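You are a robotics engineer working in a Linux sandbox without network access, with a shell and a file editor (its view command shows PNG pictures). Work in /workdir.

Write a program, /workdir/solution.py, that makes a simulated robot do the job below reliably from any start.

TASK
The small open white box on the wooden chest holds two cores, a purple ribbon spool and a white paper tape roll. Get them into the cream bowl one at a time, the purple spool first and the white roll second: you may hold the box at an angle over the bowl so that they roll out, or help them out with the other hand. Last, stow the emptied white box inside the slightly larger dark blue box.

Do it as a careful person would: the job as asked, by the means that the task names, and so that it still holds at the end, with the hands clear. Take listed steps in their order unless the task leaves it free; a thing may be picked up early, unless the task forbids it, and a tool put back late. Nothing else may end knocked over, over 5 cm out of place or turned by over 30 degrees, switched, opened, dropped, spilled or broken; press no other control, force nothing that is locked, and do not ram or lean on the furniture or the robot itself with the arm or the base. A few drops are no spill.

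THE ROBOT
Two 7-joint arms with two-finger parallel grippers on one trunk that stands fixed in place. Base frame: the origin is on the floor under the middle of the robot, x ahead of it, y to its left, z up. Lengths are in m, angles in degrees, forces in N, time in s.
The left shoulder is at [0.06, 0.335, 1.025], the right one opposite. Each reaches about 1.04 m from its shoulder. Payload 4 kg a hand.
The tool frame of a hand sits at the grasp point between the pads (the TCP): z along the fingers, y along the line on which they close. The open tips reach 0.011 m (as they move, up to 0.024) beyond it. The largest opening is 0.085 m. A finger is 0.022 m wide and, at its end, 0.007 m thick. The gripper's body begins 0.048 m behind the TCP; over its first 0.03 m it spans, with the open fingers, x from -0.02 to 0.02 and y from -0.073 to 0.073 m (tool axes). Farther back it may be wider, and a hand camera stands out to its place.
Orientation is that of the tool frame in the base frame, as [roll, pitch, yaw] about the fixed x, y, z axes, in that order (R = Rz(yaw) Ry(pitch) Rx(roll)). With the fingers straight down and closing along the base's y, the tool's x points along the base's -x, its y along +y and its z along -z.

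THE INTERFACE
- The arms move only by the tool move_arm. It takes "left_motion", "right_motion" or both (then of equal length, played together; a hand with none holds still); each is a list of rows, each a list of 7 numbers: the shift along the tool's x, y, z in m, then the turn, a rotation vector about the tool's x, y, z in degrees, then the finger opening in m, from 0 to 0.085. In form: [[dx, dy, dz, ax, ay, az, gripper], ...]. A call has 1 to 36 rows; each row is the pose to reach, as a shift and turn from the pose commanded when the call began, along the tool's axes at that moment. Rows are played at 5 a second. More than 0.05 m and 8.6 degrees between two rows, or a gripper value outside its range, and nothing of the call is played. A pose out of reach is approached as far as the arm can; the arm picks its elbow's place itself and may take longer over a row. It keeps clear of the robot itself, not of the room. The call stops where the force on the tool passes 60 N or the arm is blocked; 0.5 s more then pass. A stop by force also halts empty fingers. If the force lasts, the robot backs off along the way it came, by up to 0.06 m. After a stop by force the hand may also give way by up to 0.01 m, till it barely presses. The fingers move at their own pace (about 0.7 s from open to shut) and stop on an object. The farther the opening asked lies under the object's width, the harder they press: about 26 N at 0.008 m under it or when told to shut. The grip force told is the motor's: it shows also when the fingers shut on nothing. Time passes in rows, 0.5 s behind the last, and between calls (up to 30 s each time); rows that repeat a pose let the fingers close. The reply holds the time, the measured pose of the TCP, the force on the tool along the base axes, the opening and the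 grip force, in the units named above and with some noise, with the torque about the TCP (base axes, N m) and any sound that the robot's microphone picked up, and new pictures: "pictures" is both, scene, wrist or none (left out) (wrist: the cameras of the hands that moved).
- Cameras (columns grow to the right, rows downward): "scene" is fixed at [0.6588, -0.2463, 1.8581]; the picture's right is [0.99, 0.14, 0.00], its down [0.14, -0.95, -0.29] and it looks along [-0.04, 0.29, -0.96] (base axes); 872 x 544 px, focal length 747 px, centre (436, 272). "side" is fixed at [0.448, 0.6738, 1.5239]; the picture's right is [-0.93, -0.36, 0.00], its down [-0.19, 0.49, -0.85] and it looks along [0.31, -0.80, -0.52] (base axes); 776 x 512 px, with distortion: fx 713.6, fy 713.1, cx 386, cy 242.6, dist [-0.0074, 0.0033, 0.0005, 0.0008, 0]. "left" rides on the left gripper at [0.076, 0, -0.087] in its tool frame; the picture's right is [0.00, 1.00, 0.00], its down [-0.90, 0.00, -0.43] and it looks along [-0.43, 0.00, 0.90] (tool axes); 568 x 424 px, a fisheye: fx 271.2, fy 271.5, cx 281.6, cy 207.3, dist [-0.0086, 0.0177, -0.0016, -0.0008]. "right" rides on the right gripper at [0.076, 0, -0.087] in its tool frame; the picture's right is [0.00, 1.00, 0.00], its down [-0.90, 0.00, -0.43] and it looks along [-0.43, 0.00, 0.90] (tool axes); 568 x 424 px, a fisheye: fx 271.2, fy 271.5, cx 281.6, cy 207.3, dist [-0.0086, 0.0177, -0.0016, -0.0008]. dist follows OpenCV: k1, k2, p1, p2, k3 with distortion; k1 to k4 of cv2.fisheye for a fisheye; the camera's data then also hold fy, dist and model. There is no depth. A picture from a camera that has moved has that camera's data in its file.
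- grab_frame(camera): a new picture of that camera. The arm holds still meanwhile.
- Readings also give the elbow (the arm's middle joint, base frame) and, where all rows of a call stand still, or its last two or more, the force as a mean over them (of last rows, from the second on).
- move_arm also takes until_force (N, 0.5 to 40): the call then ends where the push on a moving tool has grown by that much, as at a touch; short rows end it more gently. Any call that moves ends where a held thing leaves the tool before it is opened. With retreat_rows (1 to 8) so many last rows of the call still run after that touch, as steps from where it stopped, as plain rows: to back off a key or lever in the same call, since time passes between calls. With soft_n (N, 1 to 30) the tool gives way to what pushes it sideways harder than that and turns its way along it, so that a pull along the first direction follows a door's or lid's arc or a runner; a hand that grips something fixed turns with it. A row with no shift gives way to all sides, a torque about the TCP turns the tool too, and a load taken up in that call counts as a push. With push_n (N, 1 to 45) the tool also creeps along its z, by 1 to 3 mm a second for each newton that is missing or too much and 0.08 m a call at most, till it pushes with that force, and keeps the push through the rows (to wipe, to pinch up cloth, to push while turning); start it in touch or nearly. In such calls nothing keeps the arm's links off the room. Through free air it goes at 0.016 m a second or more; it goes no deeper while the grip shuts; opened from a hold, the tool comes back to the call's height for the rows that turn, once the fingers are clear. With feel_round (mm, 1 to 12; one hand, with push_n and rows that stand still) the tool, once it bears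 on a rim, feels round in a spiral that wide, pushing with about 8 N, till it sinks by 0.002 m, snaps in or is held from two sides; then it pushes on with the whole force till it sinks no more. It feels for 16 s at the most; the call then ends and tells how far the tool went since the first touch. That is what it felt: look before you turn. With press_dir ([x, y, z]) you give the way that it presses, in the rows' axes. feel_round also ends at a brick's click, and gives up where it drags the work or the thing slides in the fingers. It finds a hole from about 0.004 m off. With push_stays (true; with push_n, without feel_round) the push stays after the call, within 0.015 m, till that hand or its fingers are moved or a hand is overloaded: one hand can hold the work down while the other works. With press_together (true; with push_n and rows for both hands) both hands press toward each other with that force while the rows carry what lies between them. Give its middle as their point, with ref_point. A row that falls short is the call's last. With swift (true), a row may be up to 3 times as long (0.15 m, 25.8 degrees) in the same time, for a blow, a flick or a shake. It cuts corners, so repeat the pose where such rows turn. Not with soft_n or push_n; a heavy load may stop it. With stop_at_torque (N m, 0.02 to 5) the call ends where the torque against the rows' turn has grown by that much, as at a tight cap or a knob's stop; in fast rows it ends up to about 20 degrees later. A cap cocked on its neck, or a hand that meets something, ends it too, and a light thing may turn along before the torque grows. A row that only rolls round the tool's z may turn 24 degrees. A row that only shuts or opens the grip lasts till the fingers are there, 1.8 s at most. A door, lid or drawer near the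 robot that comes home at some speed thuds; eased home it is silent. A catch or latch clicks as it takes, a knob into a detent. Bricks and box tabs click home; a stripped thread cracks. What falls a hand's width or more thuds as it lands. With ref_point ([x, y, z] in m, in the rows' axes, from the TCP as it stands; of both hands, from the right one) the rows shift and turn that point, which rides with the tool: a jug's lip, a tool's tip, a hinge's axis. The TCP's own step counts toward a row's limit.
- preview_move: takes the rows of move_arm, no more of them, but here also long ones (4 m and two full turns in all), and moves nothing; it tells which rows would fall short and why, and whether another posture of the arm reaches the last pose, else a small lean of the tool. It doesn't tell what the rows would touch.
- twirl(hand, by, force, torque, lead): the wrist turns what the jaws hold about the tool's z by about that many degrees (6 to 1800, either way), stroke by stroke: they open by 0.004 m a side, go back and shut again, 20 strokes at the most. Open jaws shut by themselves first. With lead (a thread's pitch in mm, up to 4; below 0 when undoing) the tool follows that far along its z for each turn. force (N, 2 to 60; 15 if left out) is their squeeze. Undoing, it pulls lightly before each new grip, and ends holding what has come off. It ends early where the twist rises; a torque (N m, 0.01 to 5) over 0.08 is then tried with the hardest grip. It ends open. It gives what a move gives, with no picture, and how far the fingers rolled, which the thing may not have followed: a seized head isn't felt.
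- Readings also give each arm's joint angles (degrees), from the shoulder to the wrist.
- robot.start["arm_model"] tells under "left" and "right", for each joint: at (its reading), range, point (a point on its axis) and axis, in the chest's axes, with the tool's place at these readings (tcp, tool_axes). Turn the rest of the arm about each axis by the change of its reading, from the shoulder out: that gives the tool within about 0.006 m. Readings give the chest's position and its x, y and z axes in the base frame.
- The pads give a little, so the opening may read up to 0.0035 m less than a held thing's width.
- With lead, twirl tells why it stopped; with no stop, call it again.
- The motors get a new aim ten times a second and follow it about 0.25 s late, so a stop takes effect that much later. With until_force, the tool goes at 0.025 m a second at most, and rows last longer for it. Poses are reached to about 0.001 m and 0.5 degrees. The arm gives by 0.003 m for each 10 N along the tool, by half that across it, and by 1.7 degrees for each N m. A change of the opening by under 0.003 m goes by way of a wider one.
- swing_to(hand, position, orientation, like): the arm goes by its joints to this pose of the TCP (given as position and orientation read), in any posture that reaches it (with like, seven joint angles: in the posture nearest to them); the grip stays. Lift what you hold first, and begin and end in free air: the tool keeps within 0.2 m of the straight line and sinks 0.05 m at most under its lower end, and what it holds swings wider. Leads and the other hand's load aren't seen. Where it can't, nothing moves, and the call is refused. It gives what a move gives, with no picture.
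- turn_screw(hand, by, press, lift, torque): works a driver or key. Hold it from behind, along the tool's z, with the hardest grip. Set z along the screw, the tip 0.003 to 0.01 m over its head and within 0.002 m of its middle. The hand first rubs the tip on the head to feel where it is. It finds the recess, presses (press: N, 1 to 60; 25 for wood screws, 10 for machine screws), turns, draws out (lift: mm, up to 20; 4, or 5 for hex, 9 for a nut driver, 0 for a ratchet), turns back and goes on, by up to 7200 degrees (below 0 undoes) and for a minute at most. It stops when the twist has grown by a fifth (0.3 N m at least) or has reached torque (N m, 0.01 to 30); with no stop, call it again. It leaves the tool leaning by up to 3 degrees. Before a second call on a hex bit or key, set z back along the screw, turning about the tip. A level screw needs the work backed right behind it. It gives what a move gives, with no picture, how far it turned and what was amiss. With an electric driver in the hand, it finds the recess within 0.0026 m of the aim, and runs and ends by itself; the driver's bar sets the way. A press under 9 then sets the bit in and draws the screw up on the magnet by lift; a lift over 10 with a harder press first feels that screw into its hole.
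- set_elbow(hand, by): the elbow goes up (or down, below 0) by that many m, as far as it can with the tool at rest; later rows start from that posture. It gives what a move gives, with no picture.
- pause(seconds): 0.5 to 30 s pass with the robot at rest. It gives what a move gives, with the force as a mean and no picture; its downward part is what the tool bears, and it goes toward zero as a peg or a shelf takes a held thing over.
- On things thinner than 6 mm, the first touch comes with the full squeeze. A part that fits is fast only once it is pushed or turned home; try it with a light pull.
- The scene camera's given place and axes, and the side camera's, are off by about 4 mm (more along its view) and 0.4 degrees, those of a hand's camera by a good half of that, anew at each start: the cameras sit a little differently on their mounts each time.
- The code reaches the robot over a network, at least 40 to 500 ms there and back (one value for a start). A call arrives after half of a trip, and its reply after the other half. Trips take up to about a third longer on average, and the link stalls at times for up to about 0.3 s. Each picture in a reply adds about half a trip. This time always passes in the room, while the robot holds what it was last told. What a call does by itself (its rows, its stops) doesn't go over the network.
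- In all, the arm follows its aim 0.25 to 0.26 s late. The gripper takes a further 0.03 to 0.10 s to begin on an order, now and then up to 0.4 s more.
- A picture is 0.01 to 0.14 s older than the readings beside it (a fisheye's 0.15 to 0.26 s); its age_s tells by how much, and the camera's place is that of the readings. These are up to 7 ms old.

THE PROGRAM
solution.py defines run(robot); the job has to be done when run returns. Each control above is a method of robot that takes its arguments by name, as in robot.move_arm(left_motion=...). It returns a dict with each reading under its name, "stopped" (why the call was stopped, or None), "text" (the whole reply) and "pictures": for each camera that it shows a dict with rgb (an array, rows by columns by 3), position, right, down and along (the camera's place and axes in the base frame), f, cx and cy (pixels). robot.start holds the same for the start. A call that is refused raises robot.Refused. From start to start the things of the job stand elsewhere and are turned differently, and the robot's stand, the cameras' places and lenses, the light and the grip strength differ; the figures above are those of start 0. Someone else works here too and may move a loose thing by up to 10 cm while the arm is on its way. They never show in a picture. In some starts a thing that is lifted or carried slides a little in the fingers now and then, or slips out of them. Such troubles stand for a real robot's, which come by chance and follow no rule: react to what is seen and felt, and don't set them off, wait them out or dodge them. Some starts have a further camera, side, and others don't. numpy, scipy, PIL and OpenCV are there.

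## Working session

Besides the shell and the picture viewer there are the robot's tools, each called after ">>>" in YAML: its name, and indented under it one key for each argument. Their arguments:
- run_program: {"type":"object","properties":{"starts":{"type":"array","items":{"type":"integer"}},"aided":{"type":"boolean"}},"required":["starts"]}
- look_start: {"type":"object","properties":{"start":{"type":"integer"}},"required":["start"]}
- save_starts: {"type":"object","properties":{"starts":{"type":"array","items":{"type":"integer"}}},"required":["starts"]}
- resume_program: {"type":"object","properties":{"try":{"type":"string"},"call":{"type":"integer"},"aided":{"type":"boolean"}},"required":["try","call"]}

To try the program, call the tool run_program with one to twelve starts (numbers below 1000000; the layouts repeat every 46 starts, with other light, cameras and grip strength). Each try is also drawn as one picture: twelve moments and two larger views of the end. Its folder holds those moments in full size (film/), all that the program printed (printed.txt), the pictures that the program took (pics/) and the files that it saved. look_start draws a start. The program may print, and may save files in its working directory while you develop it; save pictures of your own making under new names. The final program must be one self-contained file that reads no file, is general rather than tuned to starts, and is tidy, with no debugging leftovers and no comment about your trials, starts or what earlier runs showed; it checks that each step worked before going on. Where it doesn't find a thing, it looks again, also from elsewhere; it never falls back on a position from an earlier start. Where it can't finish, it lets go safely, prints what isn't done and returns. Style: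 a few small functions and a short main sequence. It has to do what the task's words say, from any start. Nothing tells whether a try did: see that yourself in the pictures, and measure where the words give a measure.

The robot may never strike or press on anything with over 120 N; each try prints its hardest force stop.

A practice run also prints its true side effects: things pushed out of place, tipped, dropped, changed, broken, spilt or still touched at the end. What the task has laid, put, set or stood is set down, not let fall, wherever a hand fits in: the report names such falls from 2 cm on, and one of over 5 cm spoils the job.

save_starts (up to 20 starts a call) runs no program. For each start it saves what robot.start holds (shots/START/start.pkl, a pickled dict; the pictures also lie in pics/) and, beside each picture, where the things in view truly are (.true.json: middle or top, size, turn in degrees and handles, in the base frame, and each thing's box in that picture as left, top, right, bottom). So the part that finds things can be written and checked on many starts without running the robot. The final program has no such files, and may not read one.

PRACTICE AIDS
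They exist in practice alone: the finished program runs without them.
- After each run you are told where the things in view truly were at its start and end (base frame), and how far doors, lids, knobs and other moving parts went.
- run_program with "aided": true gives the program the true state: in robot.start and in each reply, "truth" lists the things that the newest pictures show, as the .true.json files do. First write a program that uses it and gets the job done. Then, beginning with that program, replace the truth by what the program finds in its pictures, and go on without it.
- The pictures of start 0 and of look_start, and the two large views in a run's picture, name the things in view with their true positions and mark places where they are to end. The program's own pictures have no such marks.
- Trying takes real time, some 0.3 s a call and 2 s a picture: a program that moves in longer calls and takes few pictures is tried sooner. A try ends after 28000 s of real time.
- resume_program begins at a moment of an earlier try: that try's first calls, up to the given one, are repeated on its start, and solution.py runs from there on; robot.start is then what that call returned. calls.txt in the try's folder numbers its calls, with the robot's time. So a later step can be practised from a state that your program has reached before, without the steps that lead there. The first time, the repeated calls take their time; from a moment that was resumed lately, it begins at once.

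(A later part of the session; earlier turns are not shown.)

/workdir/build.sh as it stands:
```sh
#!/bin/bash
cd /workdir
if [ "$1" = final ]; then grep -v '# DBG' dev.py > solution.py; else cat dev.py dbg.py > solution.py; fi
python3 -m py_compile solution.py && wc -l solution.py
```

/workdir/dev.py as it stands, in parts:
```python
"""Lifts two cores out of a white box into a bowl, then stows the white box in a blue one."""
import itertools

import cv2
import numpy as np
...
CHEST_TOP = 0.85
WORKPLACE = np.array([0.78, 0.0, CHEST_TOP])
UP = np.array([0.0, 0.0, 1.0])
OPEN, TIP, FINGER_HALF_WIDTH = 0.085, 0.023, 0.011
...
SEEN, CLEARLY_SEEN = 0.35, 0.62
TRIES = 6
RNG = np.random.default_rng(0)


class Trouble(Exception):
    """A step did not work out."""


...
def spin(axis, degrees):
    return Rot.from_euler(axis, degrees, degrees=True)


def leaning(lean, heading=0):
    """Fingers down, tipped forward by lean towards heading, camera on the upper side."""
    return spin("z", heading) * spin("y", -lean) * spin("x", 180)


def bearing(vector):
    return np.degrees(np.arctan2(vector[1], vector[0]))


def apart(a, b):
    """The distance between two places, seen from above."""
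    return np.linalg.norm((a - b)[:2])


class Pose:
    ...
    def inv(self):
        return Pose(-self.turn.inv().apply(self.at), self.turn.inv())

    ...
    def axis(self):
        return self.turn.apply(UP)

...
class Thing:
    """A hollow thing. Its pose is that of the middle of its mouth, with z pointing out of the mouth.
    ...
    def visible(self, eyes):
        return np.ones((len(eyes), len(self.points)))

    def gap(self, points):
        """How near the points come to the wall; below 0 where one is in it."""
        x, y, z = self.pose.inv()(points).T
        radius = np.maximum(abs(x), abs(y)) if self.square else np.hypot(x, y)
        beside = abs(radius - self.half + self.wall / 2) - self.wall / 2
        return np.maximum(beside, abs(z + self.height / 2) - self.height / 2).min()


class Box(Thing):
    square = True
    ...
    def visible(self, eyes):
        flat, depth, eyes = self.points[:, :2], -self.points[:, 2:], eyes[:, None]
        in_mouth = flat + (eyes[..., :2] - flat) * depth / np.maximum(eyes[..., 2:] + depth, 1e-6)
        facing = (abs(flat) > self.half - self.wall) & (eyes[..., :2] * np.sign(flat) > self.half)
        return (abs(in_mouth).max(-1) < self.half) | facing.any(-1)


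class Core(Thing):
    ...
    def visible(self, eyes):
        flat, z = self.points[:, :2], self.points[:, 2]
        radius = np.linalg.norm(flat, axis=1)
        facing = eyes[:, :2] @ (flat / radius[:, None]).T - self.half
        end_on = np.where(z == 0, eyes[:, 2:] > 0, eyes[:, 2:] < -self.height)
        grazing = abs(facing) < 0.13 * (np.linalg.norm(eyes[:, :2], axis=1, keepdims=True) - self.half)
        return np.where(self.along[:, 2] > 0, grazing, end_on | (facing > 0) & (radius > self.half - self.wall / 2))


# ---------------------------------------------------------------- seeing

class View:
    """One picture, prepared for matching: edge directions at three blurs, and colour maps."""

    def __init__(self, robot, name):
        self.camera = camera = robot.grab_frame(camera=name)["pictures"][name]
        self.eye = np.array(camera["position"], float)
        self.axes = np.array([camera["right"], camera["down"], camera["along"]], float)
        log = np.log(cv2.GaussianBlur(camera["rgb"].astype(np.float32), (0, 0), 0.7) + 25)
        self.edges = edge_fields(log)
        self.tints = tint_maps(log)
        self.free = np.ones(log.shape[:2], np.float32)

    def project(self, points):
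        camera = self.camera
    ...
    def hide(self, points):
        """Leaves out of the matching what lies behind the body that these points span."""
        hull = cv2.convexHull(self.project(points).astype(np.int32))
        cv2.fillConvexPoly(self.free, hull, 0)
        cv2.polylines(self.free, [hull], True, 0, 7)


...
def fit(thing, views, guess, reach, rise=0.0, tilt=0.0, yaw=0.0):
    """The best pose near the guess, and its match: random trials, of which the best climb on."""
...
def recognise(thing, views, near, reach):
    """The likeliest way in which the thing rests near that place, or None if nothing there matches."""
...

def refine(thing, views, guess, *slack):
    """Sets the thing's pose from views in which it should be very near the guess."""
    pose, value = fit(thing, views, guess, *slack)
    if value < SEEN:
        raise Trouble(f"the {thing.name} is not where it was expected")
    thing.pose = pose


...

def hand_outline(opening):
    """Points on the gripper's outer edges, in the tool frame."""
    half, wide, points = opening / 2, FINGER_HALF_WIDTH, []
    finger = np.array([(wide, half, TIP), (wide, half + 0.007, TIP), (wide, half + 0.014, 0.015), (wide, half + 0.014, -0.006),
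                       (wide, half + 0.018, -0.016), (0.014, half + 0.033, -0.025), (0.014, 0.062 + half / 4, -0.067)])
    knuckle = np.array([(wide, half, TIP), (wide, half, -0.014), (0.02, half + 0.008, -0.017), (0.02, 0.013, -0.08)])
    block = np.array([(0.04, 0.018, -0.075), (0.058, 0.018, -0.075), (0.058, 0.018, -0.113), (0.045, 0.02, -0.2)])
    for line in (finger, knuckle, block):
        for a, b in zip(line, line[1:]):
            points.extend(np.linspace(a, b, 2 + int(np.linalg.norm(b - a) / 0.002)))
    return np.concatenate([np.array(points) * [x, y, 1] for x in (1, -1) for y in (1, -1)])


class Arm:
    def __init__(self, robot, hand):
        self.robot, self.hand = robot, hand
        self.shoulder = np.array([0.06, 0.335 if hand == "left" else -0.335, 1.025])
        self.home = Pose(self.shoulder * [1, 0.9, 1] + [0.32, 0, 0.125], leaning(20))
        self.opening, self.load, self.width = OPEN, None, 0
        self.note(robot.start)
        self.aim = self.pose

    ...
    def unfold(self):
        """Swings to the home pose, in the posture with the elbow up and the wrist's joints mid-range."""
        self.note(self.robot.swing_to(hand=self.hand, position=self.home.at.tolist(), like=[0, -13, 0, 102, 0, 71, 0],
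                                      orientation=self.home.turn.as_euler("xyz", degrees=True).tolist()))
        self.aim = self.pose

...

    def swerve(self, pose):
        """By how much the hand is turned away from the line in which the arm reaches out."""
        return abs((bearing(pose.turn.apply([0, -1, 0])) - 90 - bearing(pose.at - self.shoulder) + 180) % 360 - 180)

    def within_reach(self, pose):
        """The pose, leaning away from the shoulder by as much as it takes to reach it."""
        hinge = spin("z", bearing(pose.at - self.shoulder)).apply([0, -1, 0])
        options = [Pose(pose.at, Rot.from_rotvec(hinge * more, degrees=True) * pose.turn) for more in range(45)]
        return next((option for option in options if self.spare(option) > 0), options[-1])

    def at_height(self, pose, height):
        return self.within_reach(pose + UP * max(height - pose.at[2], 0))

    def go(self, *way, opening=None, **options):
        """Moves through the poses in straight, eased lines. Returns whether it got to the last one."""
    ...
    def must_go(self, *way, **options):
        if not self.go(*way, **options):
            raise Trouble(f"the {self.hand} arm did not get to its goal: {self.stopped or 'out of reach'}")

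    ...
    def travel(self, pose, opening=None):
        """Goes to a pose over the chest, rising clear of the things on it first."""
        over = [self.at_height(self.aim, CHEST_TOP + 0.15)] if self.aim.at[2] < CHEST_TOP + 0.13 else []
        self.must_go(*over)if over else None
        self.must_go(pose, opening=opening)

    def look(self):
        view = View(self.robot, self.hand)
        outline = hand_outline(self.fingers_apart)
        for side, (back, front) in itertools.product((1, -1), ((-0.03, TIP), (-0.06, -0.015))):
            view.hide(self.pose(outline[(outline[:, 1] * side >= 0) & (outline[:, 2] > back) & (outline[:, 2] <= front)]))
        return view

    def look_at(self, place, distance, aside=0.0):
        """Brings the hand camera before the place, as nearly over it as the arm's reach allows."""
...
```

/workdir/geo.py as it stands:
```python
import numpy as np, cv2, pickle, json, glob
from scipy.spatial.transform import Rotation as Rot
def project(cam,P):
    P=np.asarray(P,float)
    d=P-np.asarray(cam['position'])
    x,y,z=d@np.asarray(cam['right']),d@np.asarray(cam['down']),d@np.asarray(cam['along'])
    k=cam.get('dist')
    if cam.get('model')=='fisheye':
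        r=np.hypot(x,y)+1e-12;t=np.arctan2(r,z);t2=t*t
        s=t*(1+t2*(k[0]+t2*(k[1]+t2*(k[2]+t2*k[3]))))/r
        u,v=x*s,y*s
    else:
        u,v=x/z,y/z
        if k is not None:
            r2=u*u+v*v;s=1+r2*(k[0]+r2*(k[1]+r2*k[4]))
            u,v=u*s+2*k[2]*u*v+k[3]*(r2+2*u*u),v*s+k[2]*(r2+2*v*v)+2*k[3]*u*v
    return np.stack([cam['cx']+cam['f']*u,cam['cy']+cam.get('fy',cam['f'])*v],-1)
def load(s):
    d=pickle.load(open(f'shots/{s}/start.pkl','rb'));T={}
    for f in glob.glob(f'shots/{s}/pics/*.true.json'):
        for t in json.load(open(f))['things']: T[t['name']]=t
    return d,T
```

```bash
cd /workdir && python3 - <<'EOF'
s = open('dev.py').read()
s = s.replace('''        over = [self.at_height(self.aim, CHEST_TOP + 0.15)] if self.aim.at[2] < CHEST_TOP + 0.13 else []
        self.must_go(*over)if over else None
        self.must_go(pose, opening=opening)
''', '''        if self.aim.at[2] < CLEAR - 0.035:
            self.must_go(self.at_height(self.aim, CLEAR))
        self.must_go(pose, opening=opening)
''')
s = s.replace('''WORKPLACE =''', '''CLEAR = CHEST_TOP + 0.165
WORKPLACE =''')
s = s.replace('''import itertools
''', '''import itertools
from collections import namedtuple
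''')
s = s.replace('''class Trouble(Exception):''', '''Grip = namedtuple("Grip", "pose width opening")


class Trouble(Exception):''').replace('''default_rng(0)


Grip''', '''default_rng(0)
Grip''')
s = s.replace('''        options = [Pose(pose.at, Rot.from_rotvec(hinge * more, degrees=True) * pose.turn) for more in range(45)]
        return next((option for option in options if self.spare(option) > 0), options[-1])
''', '''        options = (Pose(pose.at, Rot.from_rotvec(hinge * more, degrees=True) * pose.turn) for more in range(45))
        return next((option for option in options if self.spare(option) > 0), pose)
''')
s = s.replace('''    def swerve(self, pose):
        """By how much the hand is turned away from the line in which the arm reaches out."""
        return abs((bearing(pose.turn.apply([0, -1, 0])) - 90 - bearing(pose.at - self.shoulder) + 180) % 360 - 180)
''', '''    def swerve(self, pose):
        """By how much the hand is turned away from the line in which the arm reaches out."""
        return (bearing(pose.turn.apply([0, 1, 0])) - bearing(pose.at - self.shoulder) + 270) % 360 - 180
''')
s = s.replace('''    def gap(self, points):
        """How near the points come to the wall; below 0 where one is in it."""
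        x, y, z = self.pose.inv()(points).T
        radius = np.maximum(abs(x), abs(y)) if self.square else np.hypot(x, y)
        beside = abs(radius - self.half + self.wall / 2) - self.wall / 2
        return np.maximum(beside, abs(z + self.height / 2) - self.height / 2).min()
''', '''    def gap(self, points):
        """How near the points come to the wall; below 0 where one is in it."""
        x, y, z = self.pose.inv()(points).T
        return np.maximum(self.beside(x, y), abs(z + self.height / 2) - self.height / 2).min()

    def beside(self, x, y):
        radius = np.maximum(abs(x), abs(y)) if self.square else np.hypot(x, y)
        return abs(radius - self.half + self.wall / 2) - self.wall / 2
''')
s = s.replace('''        return np.where(self.along[:, 2] > 0, grazing, end_on | (facing > 0) & (radius > self.half - self.wall / 2))
''', '''        return np.where(self.along[:, 2] > 0, grazing, end_on | (facing > 0) & (radius > self.half - self.wall / 2))

    def beside(self, x, y):
        return np.hypot(x, y) - self.half

    def grips(self):
        """Ways to hold it: by the wall with one finger in the hole, round its girth, or by its two ends."""
        inner = np.sqrt((self.half - self.wall) ** 2 - FINGER_HALF_WIDTH ** 2)
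        middle = UP * -self.height / 2
        holds = [(leaning(lean), [0.012 * np.tan(np.radians(lean)), side * (self.half + inner) / 2, -depth], self.half - inner)
                 for lean, depth in ((0, 0.026), (5, 0.026), (10, 0.026), (15, 0.024), (20, 0.021), (28, 0.018), (36, 0.016))
                 for side in (1, -1)]
        holds += [(spin("y", 90) * leaning(lean), middle + [-0.01, 0, 0], 2 * self.half) for lean in range(-30, 31, 15)]
        holds += [(spin("x", 90) * leaning(0, heading), middle, self.height) for heading in (0,)]
        for (turn, tip, width), flip, around in itertools.product(holds, (0, 180), range(0, 360, 6)):
            frame = Pose(middle, spin("z", around) * spin("x", flip)) * Pose(-middle)
            yield Grip(frame * Pose(tip, turn) * Pose(UP * -TIP), width, width + 0.012)
''')
s = s.replace('''def refine(thing, views, guess, *slack):
    """Sets the thing's pose from views in which it should be very near the guess."""
    pose, value = fit(thing, views, guess, *slack)
    if value < SEEN:
        raise Trouble(f"the {thing.name} is not where it was expected")
    thing.pose = pose
''', '''def confirm(thing, view):
    """Corrects the thing's pose by a last look. It is trouble if the thing is no longer there."""
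    pose, value = fit(thing, [view], thing.pose, 0.008, yaw=4 * thing.square)
    _, elsewhere = fit(thing, [view], thing.pose, 0.11, yaw=45 * thing.square)
    if value < max(SEEN, elsewhere - 0.1):
        raise Trouble(f"the {thing.name} is no longer where it was")
    thing.pose = pose
''')
s += '''
    def pick(self, thing, grip):
        """Takes hold of the thing, after a last look from just above it."""
        self.travel(self.at_height(thing.pose * grip.pose + UP * 0.055, CLEAR - 0.03), grip.opening)
        confirm(thing, self.look())
        pinch = thing.pose * grip.pose
        self.go(pinch, until_force=4)
        if np.linalg.norm(pinch.at - self.pose.at) > 0.008:
            raise Trouble(f"the fingers met something on their way to the {thing.name}")
        self.go(self.aim, opening=0)
        if not 0.4 * grip.width < self.fingers_apart < grip.width + 0.007:
            raise Trouble(f"the fingers did not close on the {thing.name}")
        self.load, self.width, self.origin = thing, self.fingers_apart, self.aim
        self.grip = thing.pose.inv() * self.pose

    def measure_load(self):
        """Sees how the held thing sits in the fingers by now, and returns the view with that thing left out."""
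        view = self.look()
        pose, value = fit(self.load, [view], self.pose * self.grip.inv(), 0.012, 0.015, 12, 8)
        if value < SEEN:
            raise Trouble(f"the {self.load.name} does not sit well in the fingers")
        self.load.pose, self.grip = pose, pose.inv() * self.pose
        view.hide(pose(self.load.points))
        return view

    def let_go(self, away=None):
        """Opens the fingers a little, draws them out and rises clear."""
        self.load = None
        self.go(self.aim, opening=min(self.fingers_apart + 0.006, OPEN))
        out = self.within_reach(self.aim + 0.035 * (-self.aim.axis if away is None else away))
        self.go(out, self.at_height(out, CLEAR))

    def retreat(self):
        """Sets what the hand still holds back where it came from, and takes the hand out of everything."""
        if self.load:
            height = max(self.aim.at[2], CLEAR + self.load.height)
            self.must_go(self.at_height(self.aim, height), self.at_height(self.origin, height))
            self.go(self.origin, until_force=3)
        if self.opening == 0 or self.aim.at[2] < CLEAR - 0.035:
            self.let_go(UP)


# ---------------------------------------------------------------- finding

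class Job:
    def __init__(self, robot):
        self.robot = robot
        self.arms = [Arm(robot, "left"), Arm(robot, "right")]
        self.arm = self.arms[0]
        self.white = Box("white box", "white", 0.059, 0.087, 0.003)
        self.blue = Box("blue box", "blue", 0.072, 0.107, 0.003)
        self.bowl = Thing("bowl", "white", 0.082, 0.076, 0.004)
        self.spool = Core("purple spool", "purple", 0.022, 0.052, 0.0035)
        self.roll = Core("white roll", "white", 0.0285, 0.037, 0.0085)
        self.white.rests.append((Pose(UP * 0.13), 0.045, 30, 45))
        self.blue.rests = [(Pose(UP * 0.122), 0.015, 12, 45)]

    def use(self, arm):
        """Makes this the working arm, and takes the other one out of its way."""
        if arm is not self.arm:
            self.arm.travel(self.arm.home)
            self.arm = arm
        return arm

    def others(self, thing):
        things = (self.white, self.blue, self.bowl, self.spool, self.roll)
        return [other for other in things if other is not thing and other.pose]


def overviews(job):
    """Wide views of the chest, each from another place."""
    job.arm.travel(job.arm.home)
    for camera in ("scene", "side"):
        if camera in job.robot.start["pictures"]:
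            yield View(job.robot, camera)
    for aside in (0.12, -0.12):
        yield job.arm.look_at(WORKPLACE + [-0.05, aside, 0], 0.35)


def search(job, thing):
    """Places where the thing may be: where it was last seen, then where wide views show something like it."""
    if thing.pose:
        yield thing.pose.at
    for view in overviews(job):
        for sought in (thing, job.white, job.bowl) if isinstance(thing, Core) else (thing,):
            pose = recognise(sought, [view], WORKPLACE, 0.38)
            if pose:
                yield pose.at


def find(job, thing):
    """Fixes the thing's pose with the hand camera from two sides, and returns these views."""
    for place in search(job, thing):
        for _ in range(3):
            distance = 0.25 if thing is job.blue else 0.2
            views = [job.arm.look_at(place, distance, aside + RNG.uniform(-0.005, 0.005)) for aside in (0.03, -0.03)]
            pose = recognise(thing, views, place, 0.13)
            if pose is None:
                break
            if apart(pose.at, place) < 0.06:
                thing.pose = pose
                return views
            place = pose.at
    raise Trouble(f"the {thing.name} was not found")


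def notice(views, things):
    """Brings the poses of those things up to date that these views show near their last places."""
    for thing in things:
        thing.pose = recognise(thing, views, thing.pose.at, 0.11) or thing.pose


def survey(job):
    """Finds the boxes and the bowl. The cores are first looked for in the white box."""
    view = View(job.robot, "scene")
    for thing in (job.white, job.bowl, job.blue):
        thing.pose = recognise(thing, [view], WORKPLACE, 0.38)
    for thing in (job.blue, job.bowl, job.white):
        if thing.pose is None or thing is not job.blue:
            find(job, thing)
    for core in (job.spool, job.roll):
        core.pose = core.rests[0][0] + [*job.white.pose.at[:2], CHEST_TOP]


# ---------------------------------------------------------------- the cores

def is_in_bowl(job, core):
    views = find(job, core)
    near = [thing for thing in job.others(core) if thing is not job.blue and apart(thing.pose.at, core.pose.at) < 0.13]
    notice(views, near)
    return apart(core.middle, job.bowl.middle) < 0.06 and core.middle[2] < job.bowl.pose.at[2]


def plan_core_grip(job, core):
    """The arm and the grip that leave the hand the most room."""
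    options, outlines = [], {}
    for grip in core.grips():
        pose = core.pose * grip.pose
        for arm in job.arms if pose.axis[2] < -0.75 else ():
            if arm.spare(pose + UP * 0.05) > 0 and abs(arm.swerve(pose)) < 80:
                hand = pose(outlines.setdefault(grip.opening, hand_outline(grip.opening)) if grip.opening not in outlines else outlines[grip.opening])
                room = min(hand[:, 2].min() - CHEST_TOP - 0.003, *(thing.gap(hand) for thing in job.others(core)))
                value = 1000 * min(room, 0.005) - (180 - pose.tilt) / 10 - abs(arm.swerve(pose)) / 60 + 2 * (arm is job.arm)
                options.append((value, room, arm, grip))
    if not options:
        raise Trouble(f"the {core.name} is out of reach")
    _, room, arm, grip = max(options, key=lambda option: option[0])
    print("grip", arm.hand, round(room, 4), round(grip.width, 4), round(180 - (core.pose * grip.pose).tilt), round(arm.swerve(core.pose * grip.pose)))  # DBG
    return arm, grip


def plan_set_down(job, core, other):
    """The hand's pose that sets the held core on the bowl's floor, with room for the other one."""
    arm, bowl, options = job.arm, job.bowl.pose.at, []
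    body = arm.grip.inv()(core.points)
    outline = np.concatenate([body, hand_outline(arm.width + 0.006)])
    outward = spin("z", bearing(bowl - arm.shoulder))
    for swerve in (-30, 0, 30):
        turn = spin("z", swerve - arm.swerve(Pose(bowl, arm.origin.turn))) * arm.origin.turn
        turn = arm.within_reach(Pose(bowl + outward.apply([0.035, 0, 0]), turn)).turn
        offset = [*turn.apply(body).mean(0)[:2], turn.apply(body)[:, 2].min()]
        for out, around in itertools.product((0.025, 0.032, 0.04), range(0, 360, 30)):
            spot = bowl + (outward * spin("z", around)).apply([out, 0, 0.007 - job.bowl.height])
            pose = Pose(spot - offset, turn)
            room = min(other.gap(pose(outline)), job.bowl.gap(pose(outline)))
            options.append((1000 * min(room, 0.005) - 200 * out - abs(swerve) / 60 + np.cos(np.radians(around)), pose))
    return max(options, key=lambda option: option[0])[1]


def move_core(job, core):
    other = job.roll if core is job.spool else job.spool
    arm, grip = plan_core_grip(job, core)
    job.use(arm).pick(core, grip)
    for _ in range(3):
        down, before = plan_set_down(job, core, other), job.bowl.pose.at
        arm.travel(arm.at_height(down, CLEAR))
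        pose = recognise(job.bowl, [arm.look()], before, 0.12)
        if pose is None:
            break
        job.bowl.pose = pose
        if apart(pose.at, before) < 0.008:
            arm.must_go(arm.within_reach(down + UP * 0.07))
            arm.go(down, until_force=2.5)
            core.pose = arm.pose * arm.grip.inv()
            if core.middle[2] < pose.at[2]:
                return arm.let_go()
        elif apart(other.middle, before) < job.bowl.half:
            other.pose += pose.at - before
    raise Trouble(f"the {core.name} could not be set down in the bowl")


# ---------------------------------------------------------------- the box

def is_stowed(job):
    views = find(job, job.white)
    if apart(job.white.middle, job.blue.middle) > 0.1:
        return False
    for view in views:
        view.hide(job.white.pose(job.white.points[job.white.points[:, 2] == 0]))
    job.blue.pose, value = fit(job.blue, views, job.blue.pose, 0.02, 0.003, 2, 10)
    within = job.blue.pose.inv() * job.white.pose
    print("within", np.round(within.at, 3), round(within.tilt, 1), round(value, 2))  # DBG
    return value > SEEN and abs(within.at[:2]).max() < 0.02 and within.at[2] < 0.008 and within.tilt < 12


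def stow_poses(job, side, lift):
    """The white box in the blue box's frame: above it, half in, and tipped with its far edge at the floor.

    The tipping keeps the held wall, on this side, high enough for the finger to fit between the boxes.
    """
    white, blue = job.white, job.blue
    tipped = spin("x", 10 * side)
    far_rim, far_foot = tipped.apply([[0, -side * white.half, 0], [0, -side * white.half, -white.height]])
    rest = Pose([0, -side * (blue.half - 0.0045) - far_rim[1], 0.006 + lift - blue.height - far_foot[2]], tipped)
    return Pose(UP * (white.height + 0.02)), Pose(UP * (white.height - 0.04)), rest


def box_grip(box, side, lean, along):
    turn = leaning(lean)
    tip = np.array([along, side * (box.half - box.wall / 2), FINGER_HALF_WIDTH * np.sin(np.radians(lean)) - 0.03])
    return Grip(Pose(tip, turn) * Pose(UP * -TIP), box.wall, 0.024)


def plan_stow(job, arms):
    """The arm, the grip and the way into the blue box that leave the most room and reach to spare."""
    options, slim, wide = [], hand_outline(0.009), hand_outline(0.024)
    quarters = [Pose(turn=spin("z", 90 * k)) for k in range(4)]
    for arm, first, second in itertools.product(arms, quarters, quarters):
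        start, goal = job.white.pose * first, job.blue.pose * second
        swerve = max(abs(arm.swerve(pose * Pose(turn=leaning(0)))) for pose in (start, goal))
        for side, lean, along in itertools.product((1, -1), range(10, 66, 5) if swerve < 65 else (), (0.01, 0, -0.01, -0.02)):
            grip = box_grip(job.white, side, lean, along)
            pinch = start * grip.pose
            spare = min(arm.spare(pose) for pose in [goal * p * grip.pose for p in stow_poses(job, side, 0)] + [pinch + UP * 0.05])
            if spare > 0:
                room = min(job.white.gap(pinch(wide[wide[:, 2] < 0])), job.bowl.gap(pinch(wide)), job.blue.gap(pinch(wide)))
                lift = next(lift for lift in np.arange(0, 1, 0.002)
                            if job.blue.gap((goal * stow_poses(job, side, lift)[-1] * grip.pose)(slim)) > 0.001)
                value = 1000 * min(room, 0.005) - 300 * lift + 150 * min(spare, 0.02) - lean / 12 - swerve / 40 - 40 * abs(along)
                options.append((value, arm, grip, side, start, goal, stow_poses(job, side, lift)))
                options[-1] += (arm.hand, side, lean, along, np.round([spare, room, lift], 4), round(swerve)),  # DBG
    if not options:
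        raise Trouble("the boxes are out of reach")
    _, arm, grip, side, job.white.pose, job.blue.pose, way, *note = max(options, key=lambda option: option[0])
    print("stow", *note)  # DBG
    return arm, grip, side, way


def stow(job):
    arm = job.use(plan_stow(job, job.arms)[0])
    if apart(job.white.middle, job.blue.middle) > 0.1:
        find(job, job.blue)
    _, grip, side, (above, half_in, rest) = plan_stow(job, [arm])

    def hand_at(pose):
        return arm.within_reach(job.blue.pose * pose * arm.grip)

    arm.pick(job.white, grip)
    height = hand_at(above).at[2] + 0.02
    arm.must_go(arm.at_height(arm.aim, height))
    arm.must_go(arm.at_height(job.blue.pose * Pose([-0.05, -side * 0.07, 0]) * above * arm.grip, height))
    confirm(job.blue, arm.measure_load())
    for _ in range(3):
        arm.must_go(hand_at(above))
        arm.measure_load()
        arm.must_go(hand_at(above))
        if arm.go(hand_at(half_in), until_force=3):
            arm.go(hand_at(rest), until_force=3)
        job.white.pose = arm.pose * arm.grip.inv()
        print("short", np.round(job.white.pose.at - (job.blue.pose * rest).at, 3))  # DBG
        if job.white.pose.at[2] < (job.blue.pose * rest).at[2] + 0.02:
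            arm.look()  # DBG
            return arm.let_go(job.blue.pose.axis)
    raise Trouble("the white box does not go into the blue one")


# ---------------------------------------------------------------- the job

def achieve(job, is_done, act, *things):
    """Looks, and acts till the look shows that it is done. After trouble the hand backs out and starts anew."""
    for _ in range(TRIES):
        try:
            job.arm.retreat()
            if is_done(job, *things):
                return True
            act(job, *things)
        except (Trouble, job.robot.Refused) as trouble:
            print("Trouble:", trouble)
    return False


def is_surveyed(job):
    return job.roll.pose is not None


def is_parked(job):
    return np.linalg.norm(job.arm.pose.at - job.arm.home.at) < 0.01


def park(job):
    job.arm.travel(job.arm.home, OPEN)


def run(robot):
    dbg_start(robot)  # DBG
    job = Job(robot)
    for arm in job.arms:
        arm.unfold()
    steps = [("find the boxes and the bowl", is_surveyed, survey),
             ("get the purple spool into the bowl", is_in_bowl, move_core, job.spool),
             ("get the white roll into the bowl", is_in_bowl, move_core, job.roll),
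             ("stow the white box in the blue one", is_stowed, stow)]
    while steps and achieve(job, *steps[0][1:]):
        steps.pop(0)
    achieve(job, is_parked, park)
    print("Not done: " + "; ".join(step[0] for step in steps) if steps else "Done.")
'''
s = s.replace('''hand = pose(outlines.setdefault(grip.opening, hand_outline(grip.opening)) if grip.opening not in outlines else outlines[grip.opening])''', 'hand = pose(hand_outline(grip.opening))').replace("options, outlines = [], {}", "options = []")
s = s.replace('''def hand_outline(opening):''', '''@functools.cache
def hand_outline(opening):''').replace("import itertools\n", "import functools\nimport itertools\n", 1)
open('dev.py','w').write(s)
EOF
cat > dbg.py <<'EOF'


import builtins, sys, time
_log = open("log.txt", "w", buffering=1)
_truth = {}
_n = [0]
_NAMES = {"white box": "small white gift box", "blue box": "small blue gift box", "bowl": "scrap bowl", "purple spool": "purple ribbon spool", "white roll": "white tape roll"}
def print(*a, **k):
    builtins.print(*a, file=_log)
    if _log.tell() and a and isinstance(a[0], str) and (a[0][0].isupper()): builtins.print(f"#{_n[0]}", *a)
def dbg_start(robot):
    def wrap(name):
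        f = getattr(robot, name)
        def g(*a, **k):
            r = f(*a, **k); _n[0] += 1
            for t in r.get("truth", []) or []:
                o = _truth.get(t["name"]); _truth[t["name"]] = t
                if t["name"] in _NAMES.values() and (not o or np.linalg.norm(np.subtract(o["centre"], t["centre"])) > 0.004):
                    print(f"    truth#{_n[0]}", t["name"], t["centre"], t.get("yaw"), t.get("tilt"))
            return r
        setattr(robot, name, g)
    for n in ("move_arm", "grab_frame", "swing_to", "pause", "preview_move"): wrap(n)
def dbg_fit(thing, views, pose, value):
    c = pose(UP * -thing.height / 2); t = _truth.get(_NAMES[thing.name]); o = ""
    if t: o = f"err {np.round(1000 * (c - t['centre'])).astype(int)} tilt* {t['tilt']}" + (f" yawerr {(bearing(pose.turn.apply([1, 0, 0])) - t['yaw'] + 45) % 90 - 45:.1f}" if thing.square else "")
    f = sys._getframe(2)
    print(f"  fit#{_n[0]} {f.f_back.f_code.co_name}/{f.f_code.co_name} {thing.name} v{value:.2f} {np.round(c, 3)} tilt {pose.tilt:.1f} yaw {bearing(pose.turn.apply([1, 0, 0])):.0f}", o)
    v = views[-1]; im = v.camera["rgb"][..., ::-1].copy(); im[v.free < 1] = im[v.free < 1] // 2 + np.uint8([40, 0, 0])
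    im = cv2.resize(im, None, fx=1.5, fy=1.5)
    for q in v.project(pose(thing.points))[thing.visible(pose.inv()(v.eye)[None])[0] > 0]:
        cv2.circle(im, tuple(int(x) for x in np.round((q + .5) * 1.5 - .5)), 1, (0, 255, 0), -1)
    cv2.imwrite(f"fit_{_n[0]:03d}_{thing.name.replace(' ', '')}_{value:.2f}.jpg", im)
def dbg_move(arm, options):
    r = arm.reply; h = arm.hand
    extra = [l for l in r["text"].split("\n") if not l.startswith(("t:", "left_", "right_", "chest", "left joints", "right joints"))]
    print(f"mv#{_n[0]} t{r['t']} {h[0]} {np.round(arm.pose.at, 3)} e{np.round(1000 * (arm.pose.at - arm.aim.at)).astype(int)} {np.degrees((arm.pose.turn.inv() * arm.aim.turn).magnitude()):.1f} F{r[h + '_force']} o{r[h + '_opening']} g{r[h + '_gripper_force']} j4:{r[h + '_joint angles'][3]:.0f}", options.get("until_force", ""), *extra)
EOF
./build.sh
cat > off.py <<'EOF'
import json, cv2, numpy as np, glob, os, time
os.chdir('/workdir/v')
exec(open('/workdir/dev.py').read())
def dbg_fit(*a): pass
class Fake:
    def __init__(self, f):
        self.c = json.load(open(f + '.json')); self.c['rgb'] = cv2.imread(f + '.png')[..., ::-1].copy()
    def grab_frame(self, camera): return {"pictures": {camera: self.c}}
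def view(f): return View(Fake(f), "x")
class R0:
    start = {h + k: v for h in ("left", "right") for k, v in (("_position", [0.4, 0, 1.1]), ("_orientation", [180, 0, 0]), ("_opening", 0.08))}
job = Job(R0)
EOF
cat > t5.py <<'EOF'
exec(open('/workdir/off.py').read())
job.white.pose = Pose([0.69, 0.05, 0.937]); job.bowl.pose = Pose([0.70,-0.13,0.926]); job.blue.pose=Pose([0.95,0,0.965], spin("z",30))
for wx, wy in ((0.69,0.05),(0.64,0.15)):
    job.white.pose = Pose([wx, wy, 0.937])
    job.spool.pose = Pose([wx+.027, wy+.027, 0.906]); job.roll.pose = Pose([wx-.022, wy-.022, 0.891])
    t=time.time(); arm, grip = plan_core_grip(job, job.spool); print(time.time()-t, (job.spool.pose*grip.pose).at)
    arm.grip = grip.pose; arm.origin = job.spool.pose*grip.pose; arm.width=grip.width
    t=time.time(); d = plan_set_down(job, job.spool, job.roll); job.spool.pose = d*grip.pose.inv(); print(time.time()-t, job.spool.middle-job.bowl.pose.at, job.spool.pose.tilt, arm.swerve(d))
    t=time.time(); arm, grip = plan_core_grip(job, job.roll); print(time.time()-t, (job.roll.pose*grip.pose).at)
    arm.grip = grip.pose; arm.origin = job.roll.pose*grip.pose; arm.width=grip.width
    t=time.time(); d = plan_set_down(job, job.roll, job.spool); job.roll.pose = d*grip.pose.inv(); print(time.time()-t, job.roll.middle-job.bowl.pose.at, job.roll.pose.tilt, arm.swerve(d))
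    t=time.time(); plan_stow(job, job.arms); print(time.time()-t)
EOF
python3 t5.py
```

```text
759 solution.py
grip left 0.0037 0.0071 20 41
0.18862652778625488 [0.71936984 0.05838395 0.90661293]
0.012009859085083008 [ 0.02022523 -0.0146949  -0.04118414] 4.999999999999992 1.3034824477184372
grip left -0.0002 0.0118 5 -5
0.22856616973876953 [0.67847401 0.04805096 0.88791248]
0.012981176376342773 [-0.03182466  0.00334533 -0.04186811] 19.999999999999993 -0.4995140824888722
stow ('right', 1, 60, 0.01, array([ 0.0276, -0.0008,  0.02  ]), 31)
0.09404850006103516
grip left 0.0037 0.0071 20 34
0.2070002555847168 [0.66936984 0.15838395 0.90661293]
0.01181173324584961 [ 0.02022523 -0.0146949  -0.04118414] 4.999999999999992 1.3034824477184372
grip left -0.0 0.0118 0 -24
0.22927308082580566 [0.63312345 0.1447963  0.888     ]
0.012380123138427734 [-0.01301519  0.02923362 -0.04020519] 24.999999999999957 -30.276375302781815
stow ('right', 1, 60, 0.01, array([ 0.0276, -0.0008,  0.02  ]), 40)
0.09286856651306152
```

```bash
cd /workdir && python3 - <<'EOF'
s = open('dev.py').read()
s = s.replace('''Grip = namedtuple("Grip", "pose width opening")''', '''Grip = namedtuple("Grip", "pose depth width opening")''')
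old = s[s.index("        holds = [(leaning(lean), [0.012"):s.index("# ---------------------------------------------------------------- seeing")]
new = '''        holds = [(leaning(lean), [depth / 2 * np.tan(np.radians(lean)), side * (self.half + inner) / 2, -depth], depth, self.half - inner)
                 for lean, depth, side in itertools.product((0, 6, 12, 18, 26, 35), (0.026, 0.022, 0.018), (1, -1))
                 if depth * np.tan(np.radians(lean)) < 0.009 or depth < 0.02]
        holds += [(spin("y", 90) * leaning(lean), middle + [-0.01, 0, 0], 0.02, 2 * self.half) for lean in range(-30, 31, 15)]
        holds += [(spin("x", 90) * leaning(0), middle, 0.02, self.height)]
        for (turn, tip, depth, width), flip, around in itertools.product(holds, (0, 180), range(0, 360, 5)):
            frame = Pose(middle, spin("z", around) * spin("x", flip)) * Pose(-middle)
            yield Grip(frame * Pose(tip, turn) * Pose(UP * -TIP), depth, width, width + 0.012)


'''
s = s.replace(old, new)
s = s.replace('''value = 1000 * min(room, 0.005) - (180 - pose.tilt) / 10 - abs''', '''value = 1000 * min(room, 0.004) + 450 * grip.depth - (180 - pose.tilt) / 15 - abs''')
s = s.replace('''print("grip", arm.hand, round(room, 4),''', '''print("grip", arm.hand, round(room, 4), grip.depth,''')
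s = s.replace('''def box_grip(box, side, lean, along):''', '''def box_grip(box, side, lean, along, depth):''').replace('''np.sin(np.radians(lean)) - 0.03])
    return Grip(Pose(tip, turn) * Pose(UP * -TIP), box.wall, 0.024)''', '''np.sin(np.radians(lean)) - depth])
    return Grip(Pose(tip, turn) * Pose(UP * -TIP), depth, box.wall, 0.024)''')
s = s.replace('''        for side, lean, along in itertools.product((1, -1), range(10, 66, 5) if swerve < 65 else (), (0.01, 0, -0.01, -0.02)):
            grip = box_grip(job.white, side, lean, along)
''', '''        for side, lean, along, depth in itertools.product((1, -1), range(10, 66, 3) if swerve < 65 else (), (0.01, 0, -0.01, -0.02, -0.03), (0.032, 0.028, 0.024)):
            grip = box_grip(job.white, side, lean, along, depth)
''')
s = s.replace('''value = 1000 * min(room, 0.005) - 300 * lift + 150 * min(spare, 0.02) - lean / 12 - swerve / 40 - 40 * abs(along)''', '''value = 1500 * min(room, 0.004) + 450 * depth - 250 * lift + 150 * min(spare, 0.012) - lean / 12 - swerve / 40 - 40 * abs(along)''')
s = s.replace("(arm.hand, side, lean, along, np.round", "(arm.hand, side, lean, along, depth, np.round")
open('dev.py','w').write(s)
EOF
cat > t6.py <<'EOF'
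import sys; sys.path.insert(0,'/workdir')
import geo, os
os.chdir('/workdir'); T = [geo.load(s)[1] for s in range(36)]
exec(open('/workdir/off.py').read())
def P(t, thing, tilt=False):
    return Pose(t['centre'], spin('z', t['yaw'])) * Pose(UP*thing.height/2)
for s in range(36):
    t = T[s]
    job.white.pose = P(t['small white gift box'], job.white); job.bowl.pose = P(t['scrap bowl'], job.bowl); job.blue.pose = P(t['small blue gift box'], job.blue)
    print(s, np.round(job.blue.pose.at,2), t['small blue gift box']['tilt'], end=' '); t0=time.time()
    try: plan_stow(job, job.arms)
    except Trouble as e: print(e)
print(time.time()-t0)
EOF
python3 t5.py | grep grip; python3 t6.py
```

```text
grip left 0.0021 0.026 0.0071 18 43
grip left -0.0004 0.026 0.0118 0 -15
grip left 0.0021 0.026 0.0071 18 36
grip left 0.0005 0.026 0.0118 0 -27
0 [ 0.84 -0.08  0.96] 5 stow ('right', 1, 34, 0, 0.032, array([0.0229, 0.0092, 0.02  ]), 37)
1 [0.85 0.04 0.96] 3 stow ('left', 1, 37, 0, 0.032, array([0.0146, 0.0071, 0.02  ]), 22)
2 [ 0.95 -0.01  0.96] 3 stow ('right', 1, 55, 0.01, 0.024, array([0.008, 0.004, 0.012]), 34)
3 [ 0.9  -0.06  0.97] 11 stow ('right', 1, 43, 0, 0.028, array([0.0099, 0.0052, 0.016 ]), 35)
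4 [ 0.92 -0.04  0.96] 2 stow ('right', 1, 52, 0.01, 0.028, array([0.0131, 0.0041, 0.018 ]), 34)
5 [ 0.85 -0.06  0.96] 2 stow ('right', -1, 40, 0, 0.032, array([0.0189, 0.0049, 0.02  ]), 42)
6 [0.88 0.04 0.96] 2 stow ('left', -1, 43, 0, 0.028, array([0.0138, 0.0052, 0.016 ]), 35)
7 [0.96 0.01 0.96] 1 stow ('left', 1, 58, 0.01, 0.024, array([0.0096, 0.0021, 0.014 ]), 24)
8 [ 0.86 -0.08  0.96] 4 stow ('right', 1, 34, 0, 0.032, array([0.0117, 0.0092, 0.02  ]), 34)
9 [ 0.89 -0.07  0.96] 5 stow ('right', -1, 40, 0, 0.032, array([0.0089, 0.0049, 0.02  ]), 37)
10 [0.92 0.06 0.96] 1 stow ('left', -1, 49, 0.01, 0.032, array([0.0245, 0.0042, 0.022 ]), 22)
11 [0.95 0.02 0.96] 1 stow ('left', -1, 55, 0.01, 0.024, array([0.0115, 0.004 , 0.012 ]), 18)
12 [ 0.91 -0.08  0.98] 14 stow ('right', -1, 43, 0, 0.028, array([0.0098, 0.0052, 0.016 ]), 34)
13 [ 0.87 -0.    0.96] 2 stow ('right', 1, 40, 0, 0.032, array([0.0145, 0.0049, 0.02  ]), 37)
14 [0.89 0.04 0.96] 1 stow ('left', -1, 43, 0, 0.028, array([0.0137, 0.0052, 0.016 ]), 22)
15 [0.85 0.05 0.96] 3 stow ('left', 1, 34, 0, 0.032, array([0.0114, 0.0092, 0.02  ]), 27)
16 [0.89 0.09 0.96] 3 stow ('left', 1, 40, 0, 0.032, array([0.0171, 0.0049, 0.02  ]), 24)
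17 [0.9  0.01 0.98] 13 stow ('left', -1, 49, 0.01, 0.032, array([0.0188, 0.0042, 0.022 ]), 18)
18 [0.89 0.03 0.96] 5 stow ('left', 1, 43, 0, 0.028, array([0.0197, 0.0052, 0.016 ]), 18)
19 [ 0.86 -0.02  0.96] 2 stow ('left', 1, 40, 0, 0.032, array([0.0107, 0.0049, 0.02  ]), 22)
20 [ 0.92 -0.05  0.96] 2 stow ('right', 1, 49, 0.01, 0.032, array([0.0221, 0.0042, 0.022 ]), 34)
21 [ 0.87 -0.11  0.96] 3 stow ('right', -1, 34, 0, 0.032, array([0.0158, 0.0092, 0.02  ]), 34)
22 [0.99 0.02 0.96] 3 stow ('left', 1, 55, -0.03, 0.032, array([ 0.0127, -0.001 ,  0.022 ]), 20)
23 [ 0.89 -0.05  0.96] 6 stow ('right', -1, 40, 0, 0.032, array([0.0112, 0.0049, 0.02  ]), 35)
24 [ 0.83 -0.1   0.96] 3 stow ('right', 1, 31, 0, 0.032, array([0.0202, 0.0105, 0.02  ]), 34)
25 [ 0.87 -0.09  0.96] 4 stow ('right', 1, 37, 0, 0.032, array([0.0201, 0.0071, 0.02  ]), 34)
26 [ 0.85 -0.1   0.97] 13 stow ('right', 1, 34, 0, 0.032, array([0.021 , 0.0092, 0.02  ]), 34)
27 [ 0.95 -0.04  0.96] 1 stow ('right', 1, 55, 0.01, 0.024, array([0.016, 0.004, 0.012]), 37)
28 [ 0.85 -0.01  0.96] 3 stow ('right', -1, 37, 0, 0.032, array([0.0137, 0.0071, 0.02  ]), 40)
29 [ 0.91 -0.06  0.96] 3 stow ('right', 1, 43, 0, 0.028, array([0.0106, 0.0052, 0.016 ]), 34)
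30 [ 0.91 -0.01  0.96] 3 stow ('left', -1, 49, 0.01, 0.032, array([0.0085, 0.0042, 0.022 ]), 22)
31 [ 0.85 -0.03  0.97] 12 stow ('right', 1, 37, 0, 0.032, array([0.0124, 0.0071, 0.02  ]), 37)
32 [0.9  0.04 0.96] 2 stow ('right', -1, 52, 0.01, 0.028, array([0.0138, 0.0041, 0.018 ]), 35)
33 [ 0.86 -0.12  0.96] 3 stow ('right', -1, 34, 0, 0.032, array([0.0137, 0.0092, 0.02  ]), 37)
34 [0.9  0.03 0.96] 2 stow ('left', 1, 49, 0.01, 0.032, array([0.0204, 0.0042, 0.022 ]), 32)
35 [0.94 0.08 0.97] 6 stow ('left', -1, 49, 0.01, 0.032, array([0.0051, 0.0042, 0.022 ]), 22)
0.5497982501983643
```

```bash
cd /workdir && python3 - <<'EOF'
s = open('dev.py').read()
s = s.replace("value = 1000 * min(room, 0.004) + 450 * grip.depth", "value = roominess(room) + 450 * grip.depth")
s = s.replace("value = 1500 * min(room, 0.004) + 450 * depth", "value = roominess(room) + 450 * depth")
s = s.replace("options.append((1000 * min(room, 0.005) - 200 * out", "options.append((roominess(room) - 200 * out")
s = s.replace('''class Arm:''', '''def roominess(room):
    """Points for a plan that leaves the hand this much room."""
    return 1000 * min(room, 0.004) - 5 * (room < 0.001)


class Arm:''')
s = s.replace("hand_outline(0.009), hand_outline(0.024)", "hand_outline(0.005), hand_outline(0.024)")
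s = s.replace("(blue.half - 0.0045)", "(blue.half - 0.004)").replace("(slim)) > 0.001)", "(slim)) > 0.0005)")
s = s.replace("min(self.fingers_apart + 0.006, OPEN)", "min(self.fingers_apart * 1.3 + 0.003, OPEN)")
open('dev.py','w').write(s)
EOF
python3 t5.py | grep grip; python3 t6.py | awk 'NR%3==0 || NR==23'
```

```text
grip left 0.0021 0.026 0.0071 18 43
grip left 0.001 0.022 0.0118 0 25
grip left 0.0021 0.026 0.0071 18 36
grip left 0.0012 0.022 0.0118 0 -27
2 [ 0.95 -0.01  0.96] 3 stow ('right', 1, 55, 0.01, 0.028, array([0.0092, 0.0023, 0.    ]), 34)
5 [ 0.85 -0.06  0.96] 2 stow ('right', -1, 40, 0, 0.032, array([0.0185, 0.0049, 0.    ]), 42)
8 [ 0.86 -0.08  0.96] 4 stow ('right', 1, 34, 0, 0.032, array([0.0117, 0.0092, 0.    ]), 34)
11 [0.95 0.02 0.96] 1 stow ('left', -1, 52, 0.01, 0.032, array([0.0003, 0.002 , 0.    ]), 18)
14 [0.89 0.04 0.96] 1 stow ('left', 1, 43, 0, 0.032, array([0.0123, 0.0034, 0.    ]), 22)
17 [0.9  0.01 0.98] 13 stow ('left', -1, 49, 0.01, 0.032, array([0.0188, 0.0042, 0.    ]), 18)
20 [ 0.92 -0.05  0.96] 2 stow ('right', 1, 49, 0.01, 0.032, array([0.0221, 0.0042, 0.    ]), 34)
22 [0.99 0.02 0.96] 3 stow ('left', 1, 61, 0, 0.032, array([ 0.0099, -0.001 ,  0.006 ]), 20)
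23 [ 0.89 -0.05  0.96] 6 stow ('right', -1, 40, 0, 0.032, array([0.0112, 0.0049, 0.    ]), 35)
26 [ 0.85 -0.1   0.97] 13 stow ('right', 1, 34, 0, 0.032, array([0.021 , 0.0092, 0.    ]), 34)
29 [ 0.91 -0.06  0.96] 3 stow ('right', 1, 43, 0, 0.032, array([0.0121, 0.0034, 0.    ]), 34)
32 [0.9  0.04 0.96] 2 stow ('right', -1, 49, 0.01, 0.032, array([0.0003, 0.0042, 0.    ]), 35)
35 [0.94 0.08 0.97] 6 stow ('left', -1, 49, 0.01, 0.032, array([0.0051, 0.0042, 0.    ]), 22)
```

```bash
cd /workdir && python3 - <<'EOF'
s = open('dev.py').read()
old = s[s.index("    def within_reach(self, pose):"):s.index("    def at_height(")]
new = '''    def within_reach(self, pose, pivot=None):
        """The pose, leaning away from the shoulder, about the pivot or the TCP, by as much as it takes to reach it."""
        hinge = spin("z", bearing(pose.at - self.shoulder)).apply([0, -1, 0])
        pivot = pose.at if pivot is None else pivot
        options = (Pose(pivot, Rot.from_rotvec(hinge * more, degrees=True)) * (pose + -pivot) for more in range(45))
        return next((option for option in options if self.spare(option) > 0), pose)

'''
s = s.replace(old, new)
s = s.replace('''            spare = min(arm.spare(pose) for pose in [goal * p * grip.pose for p in stow_poses(job, side, 0)] + [pinch + UP * 0.05])
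            if spare > 0:
''', '''            spare, _, last = (arm.spare(goal * pose * grip.pose) for pose in stow_poses(job, side, 0))
            if min(spare + 0.03, last - 0.003, arm.spare(pinch + UP * 0.05)) > 0:
''')
s = s.replace('''        return arm.within_reach(job.blue.pose * pose * arm.grip)
''', '''        box = job.blue.pose * pose
        return arm.within_reach(box * arm.grip, box(UP * -job.white.height))
''')
open('dev.py','w').write(s)
EOF
python3 t6.py | awk 'NR%3==0 || NR==23 || NR==8'; ./build.sh
```

```text
2 [ 0.95 -0.01  0.96] 3 stow ('right', 1, 55, 0.01, 0.028, array([0.0092, 0.0023, 0.    ]), 34)
5 [ 0.85 -0.06  0.96] 2 stow ('right', -1, 37, 0, 0.032, array([0.0113, 0.0071, 0.    ]), 42)
7 [0.96 0.01 0.96] 1 stow ('right', -1, 55, 0.01, 0.028, array([-0.0013,  0.0023,  0.    ]), 38)
8 [ 0.86 -0.08  0.96] 4 stow ('right', 1, 34, 0, 0.032, array([0.0117, 0.0092, 0.    ]), 34)
11 [0.95 0.02 0.96] 1 stow ('left', -1, 52, 0.01, 0.028, array([-0.0009,  0.0041,  0.    ]), 18)
14 [0.89 0.04 0.96] 1 stow ('left', 1, 43, 0, 0.032, array([0.0123, 0.0034, 0.    ]), 22)
17 [0.9  0.01 0.98] 13 stow ('left', -1, 49, 0.01, 0.032, array([0.0188, 0.0042, 0.    ]), 18)
20 [ 0.92 -0.05  0.96] 2 stow ('right', 1, 49, 0.01, 0.032, array([0.0221, 0.0042, 0.    ]), 34)
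22 [0.99 0.02 0.96] 3 stow ('left', 1, 61, 0, 0.032, array([ 0.0099, -0.001 ,  0.006 ]), 20)
23 [ 0.89 -0.05  0.96] 6 stow ('right', -1, 40, 0, 0.032, array([0.0112, 0.0049, 0.    ]), 35)
26 [ 0.85 -0.1   0.97] 13 stow ('right', 1, 34, 0, 0.032, array([0.021 , 0.0092, 0.    ]), 34)
29 [ 0.91 -0.06  0.96] 3 stow ('right', 1, 43, 0, 0.032, array([0.0121, 0.0034, 0.    ]), 34)
32 [0.9  0.04 0.96] 2 stow ('right', -1, 49, 0.01, 0.032, array([0.0003, 0.0042, 0.    ]), 35)
35 [0.94 0.08 0.97] 6 stow ('left', -1, 49, 0.01, 0.032, array([0.0051, 0.0042, 0.    ]), 22)
766 solution.py
```

```bash
cd /workdir && sed -i 's/return 1000 \* min(room, 0.004) - 5 \* (room < 0.001)/return 1000 * min(room, 0.004) - 10 * (room < 0.001)/' dev.py && python3 t6.py | awk 'NR==23 || NR==8'; python3 t5.py | grep grip; ./build.sh
```

```text
7 [0.96 0.01 0.96] 1 stow ('right', -1, 55, 0.01, 0.028, array([-0.0013,  0.0023,  0.    ]), 38)
22 [0.99 0.02 0.96] 3 stow ('left', 1, 61, 0, 0.032, array([ 0.0099, -0.001 ,  0.006 ]), 20)
grip left 0.0021 0.026 0.0071 18 43
grip left 0.001 0.022 0.0118 0 25
grip left 0.0021 0.026 0.0071 18 36
grip left 0.0012 0.022 0.0118 0 -27
766 solution.py
```

```bash
cd /workdir && cat > t7.py <<'EOF'
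exec(open('/workdir/t6.py').read().split("for s in range(36):\n    t = T")[0])
t=T[22]; job.white.pose = P(t['small white gift box'], job.white); job.bowl.pose = P(t['scrap bowl'], job.bowl); job.blue.pose = P(t['small blue gift box'], job.blue)
print(job.white.pose.at, job.bowl.pose.at, job.blue.pose.at, t['small blue gift box']['yaw'])
arm=job.arms[0]; wide=hand_outline(0.024)
start=min((job.white.pose*Pose(turn=spin('z',90*k)) for k in range(4)), key=lambda p: abs(arm.swerve(p*Pose(turn=leaning(0)))))
goal=min((job.blue.pose*Pose(turn=spin('z',90*k)) for k in range(4)), key=lambda p: abs(arm.swerve(p*Pose(turn=leaning(0)))))
for side in (1,-1):
  for lean in (52,55,58,61,64):
    for along in (0.02,0.01,0,-0.01):
      g=box_grip(job.white,side,lean,along,0.024); pin=start*g.pose
      sp=[arm.spare(goal*p*g.pose) for p in stow_poses(job,side,0)]
      if sp[2]>-0.01: print(side,lean,along,np.round(sp,3),np.round([job.white.gap(pin(wide[wide[:,2]<0])),job.bowl.gap(pin(wide))],4))
EOF
python3 t7.py
```

```text
[0.69   0.1    0.9375] [ 0.69  -0.09   0.926] [0.994  0.022  0.9605] -5.0
1 52 -0.01 [-0.022 -0.005 -0.008] [-0.0009  0.1143]
1 55 0 [-0.017 -0.002 -0.005] [0.0005 0.112 ]
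1 55 -0.01 [-0.008  0.007  0.005] [-0.0015  0.1156]
1 58 0.01 [-0.014  0.001 -0.002] [0.0021 0.1098]
1 58 0 [-0.004  0.01   0.007] [-0.0011  0.1131]
1 58 -0.01 [0.005 0.02  0.017] [-0.0011  0.1168]
1 61 0.02 [-0.011  0.002 -0.001] [0.0037 0.1077]
1 61 0.01 [-0.001  0.012  0.009] [-1.000e-04  1.107e-01]
1 61 0 [0.008 0.021 0.018] [-0.0007  0.1142]
1 61 -0.01 [0.017 0.031 0.028] [-0.0013  0.118 ]
1 64 0.02 [0.    0.013 0.009] [0.001  0.1085]
1 64 0.01 [0.01  0.022 0.019] [-0.0013  0.1116]
1 64 0 [0.019 0.032 0.028] [-0.0011  0.1152]
1 64 -0.01 [0.029 0.041 0.038] [-0.0012  0.1192]
-1 55 -0.01 [-0.044 -0.029 -0.006] [-0.0015  0.0226]
-1 58 0 [-0.04  -0.026 -0.005] [-0.0011  0.0179]
-1 58 -0.01 [-0.031 -0.017  0.005] [-0.0011  0.023 ]
-1 61 0.01 [-0.037 -0.025 -0.005] [-0.0001  0.0134]
-1 61 0 [-0.028 -0.015  0.005] [-0.0007  0.0182]
-1 61 -0.01 [-0.019 -0.006  0.014] [-0.0013  0.0234]
-1 64 0.02 [-0.035 -0.024 -0.006] [0.001  0.0094]
-1 64 0.01 [-0.026 -0.015  0.003] [-0.0013  0.0137]
-1 64 0 [-0.017 -0.006  0.013] [-0.0011  0.0184]
-1 64 -0.01 [-0.009  0.003  0.022] [-0.0012  0.0237]
```

```bash
cd /workdir && python3 - <<'EOF'
s = open('dev.py').read()
s = s.replace("(0.01, 0, -0.01, -0.02, -0.03), (0.032, 0.028, 0.024))", "np.arange(-0.015, 0.021, 0.005), (0.032, 0.028, 0.024, 0.02))")
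s = s.replace("last - 0.003,", "last,")
open('dev.py','w').write(s)
EOF
python3 t6.py | awk 'NR==23 || NR==8 || NR==37 || NR==1'; ./build.sh
```

```text
0 [ 0.84 -0.08  0.96] 5 stow ('right', 1, 31, np.float64(-0.0049999999999999975), 0.032, array([0.0119, 0.0078, 0.    ]), 37)
7 [0.96 0.01 0.96] 1 stow ('left', 1, 58, np.float64(0.020000000000000004), 0.028, array([0.0023, 0.0033, 0.    ]), 24)
22 [0.99 0.02 0.96] 3 stow ('left', 1, 61, np.float64(0.015000000000000006), 0.02, array([-0.0072,  0.0039,  0.    ]), 20)
0.9965369701385498
766 solution.py
```

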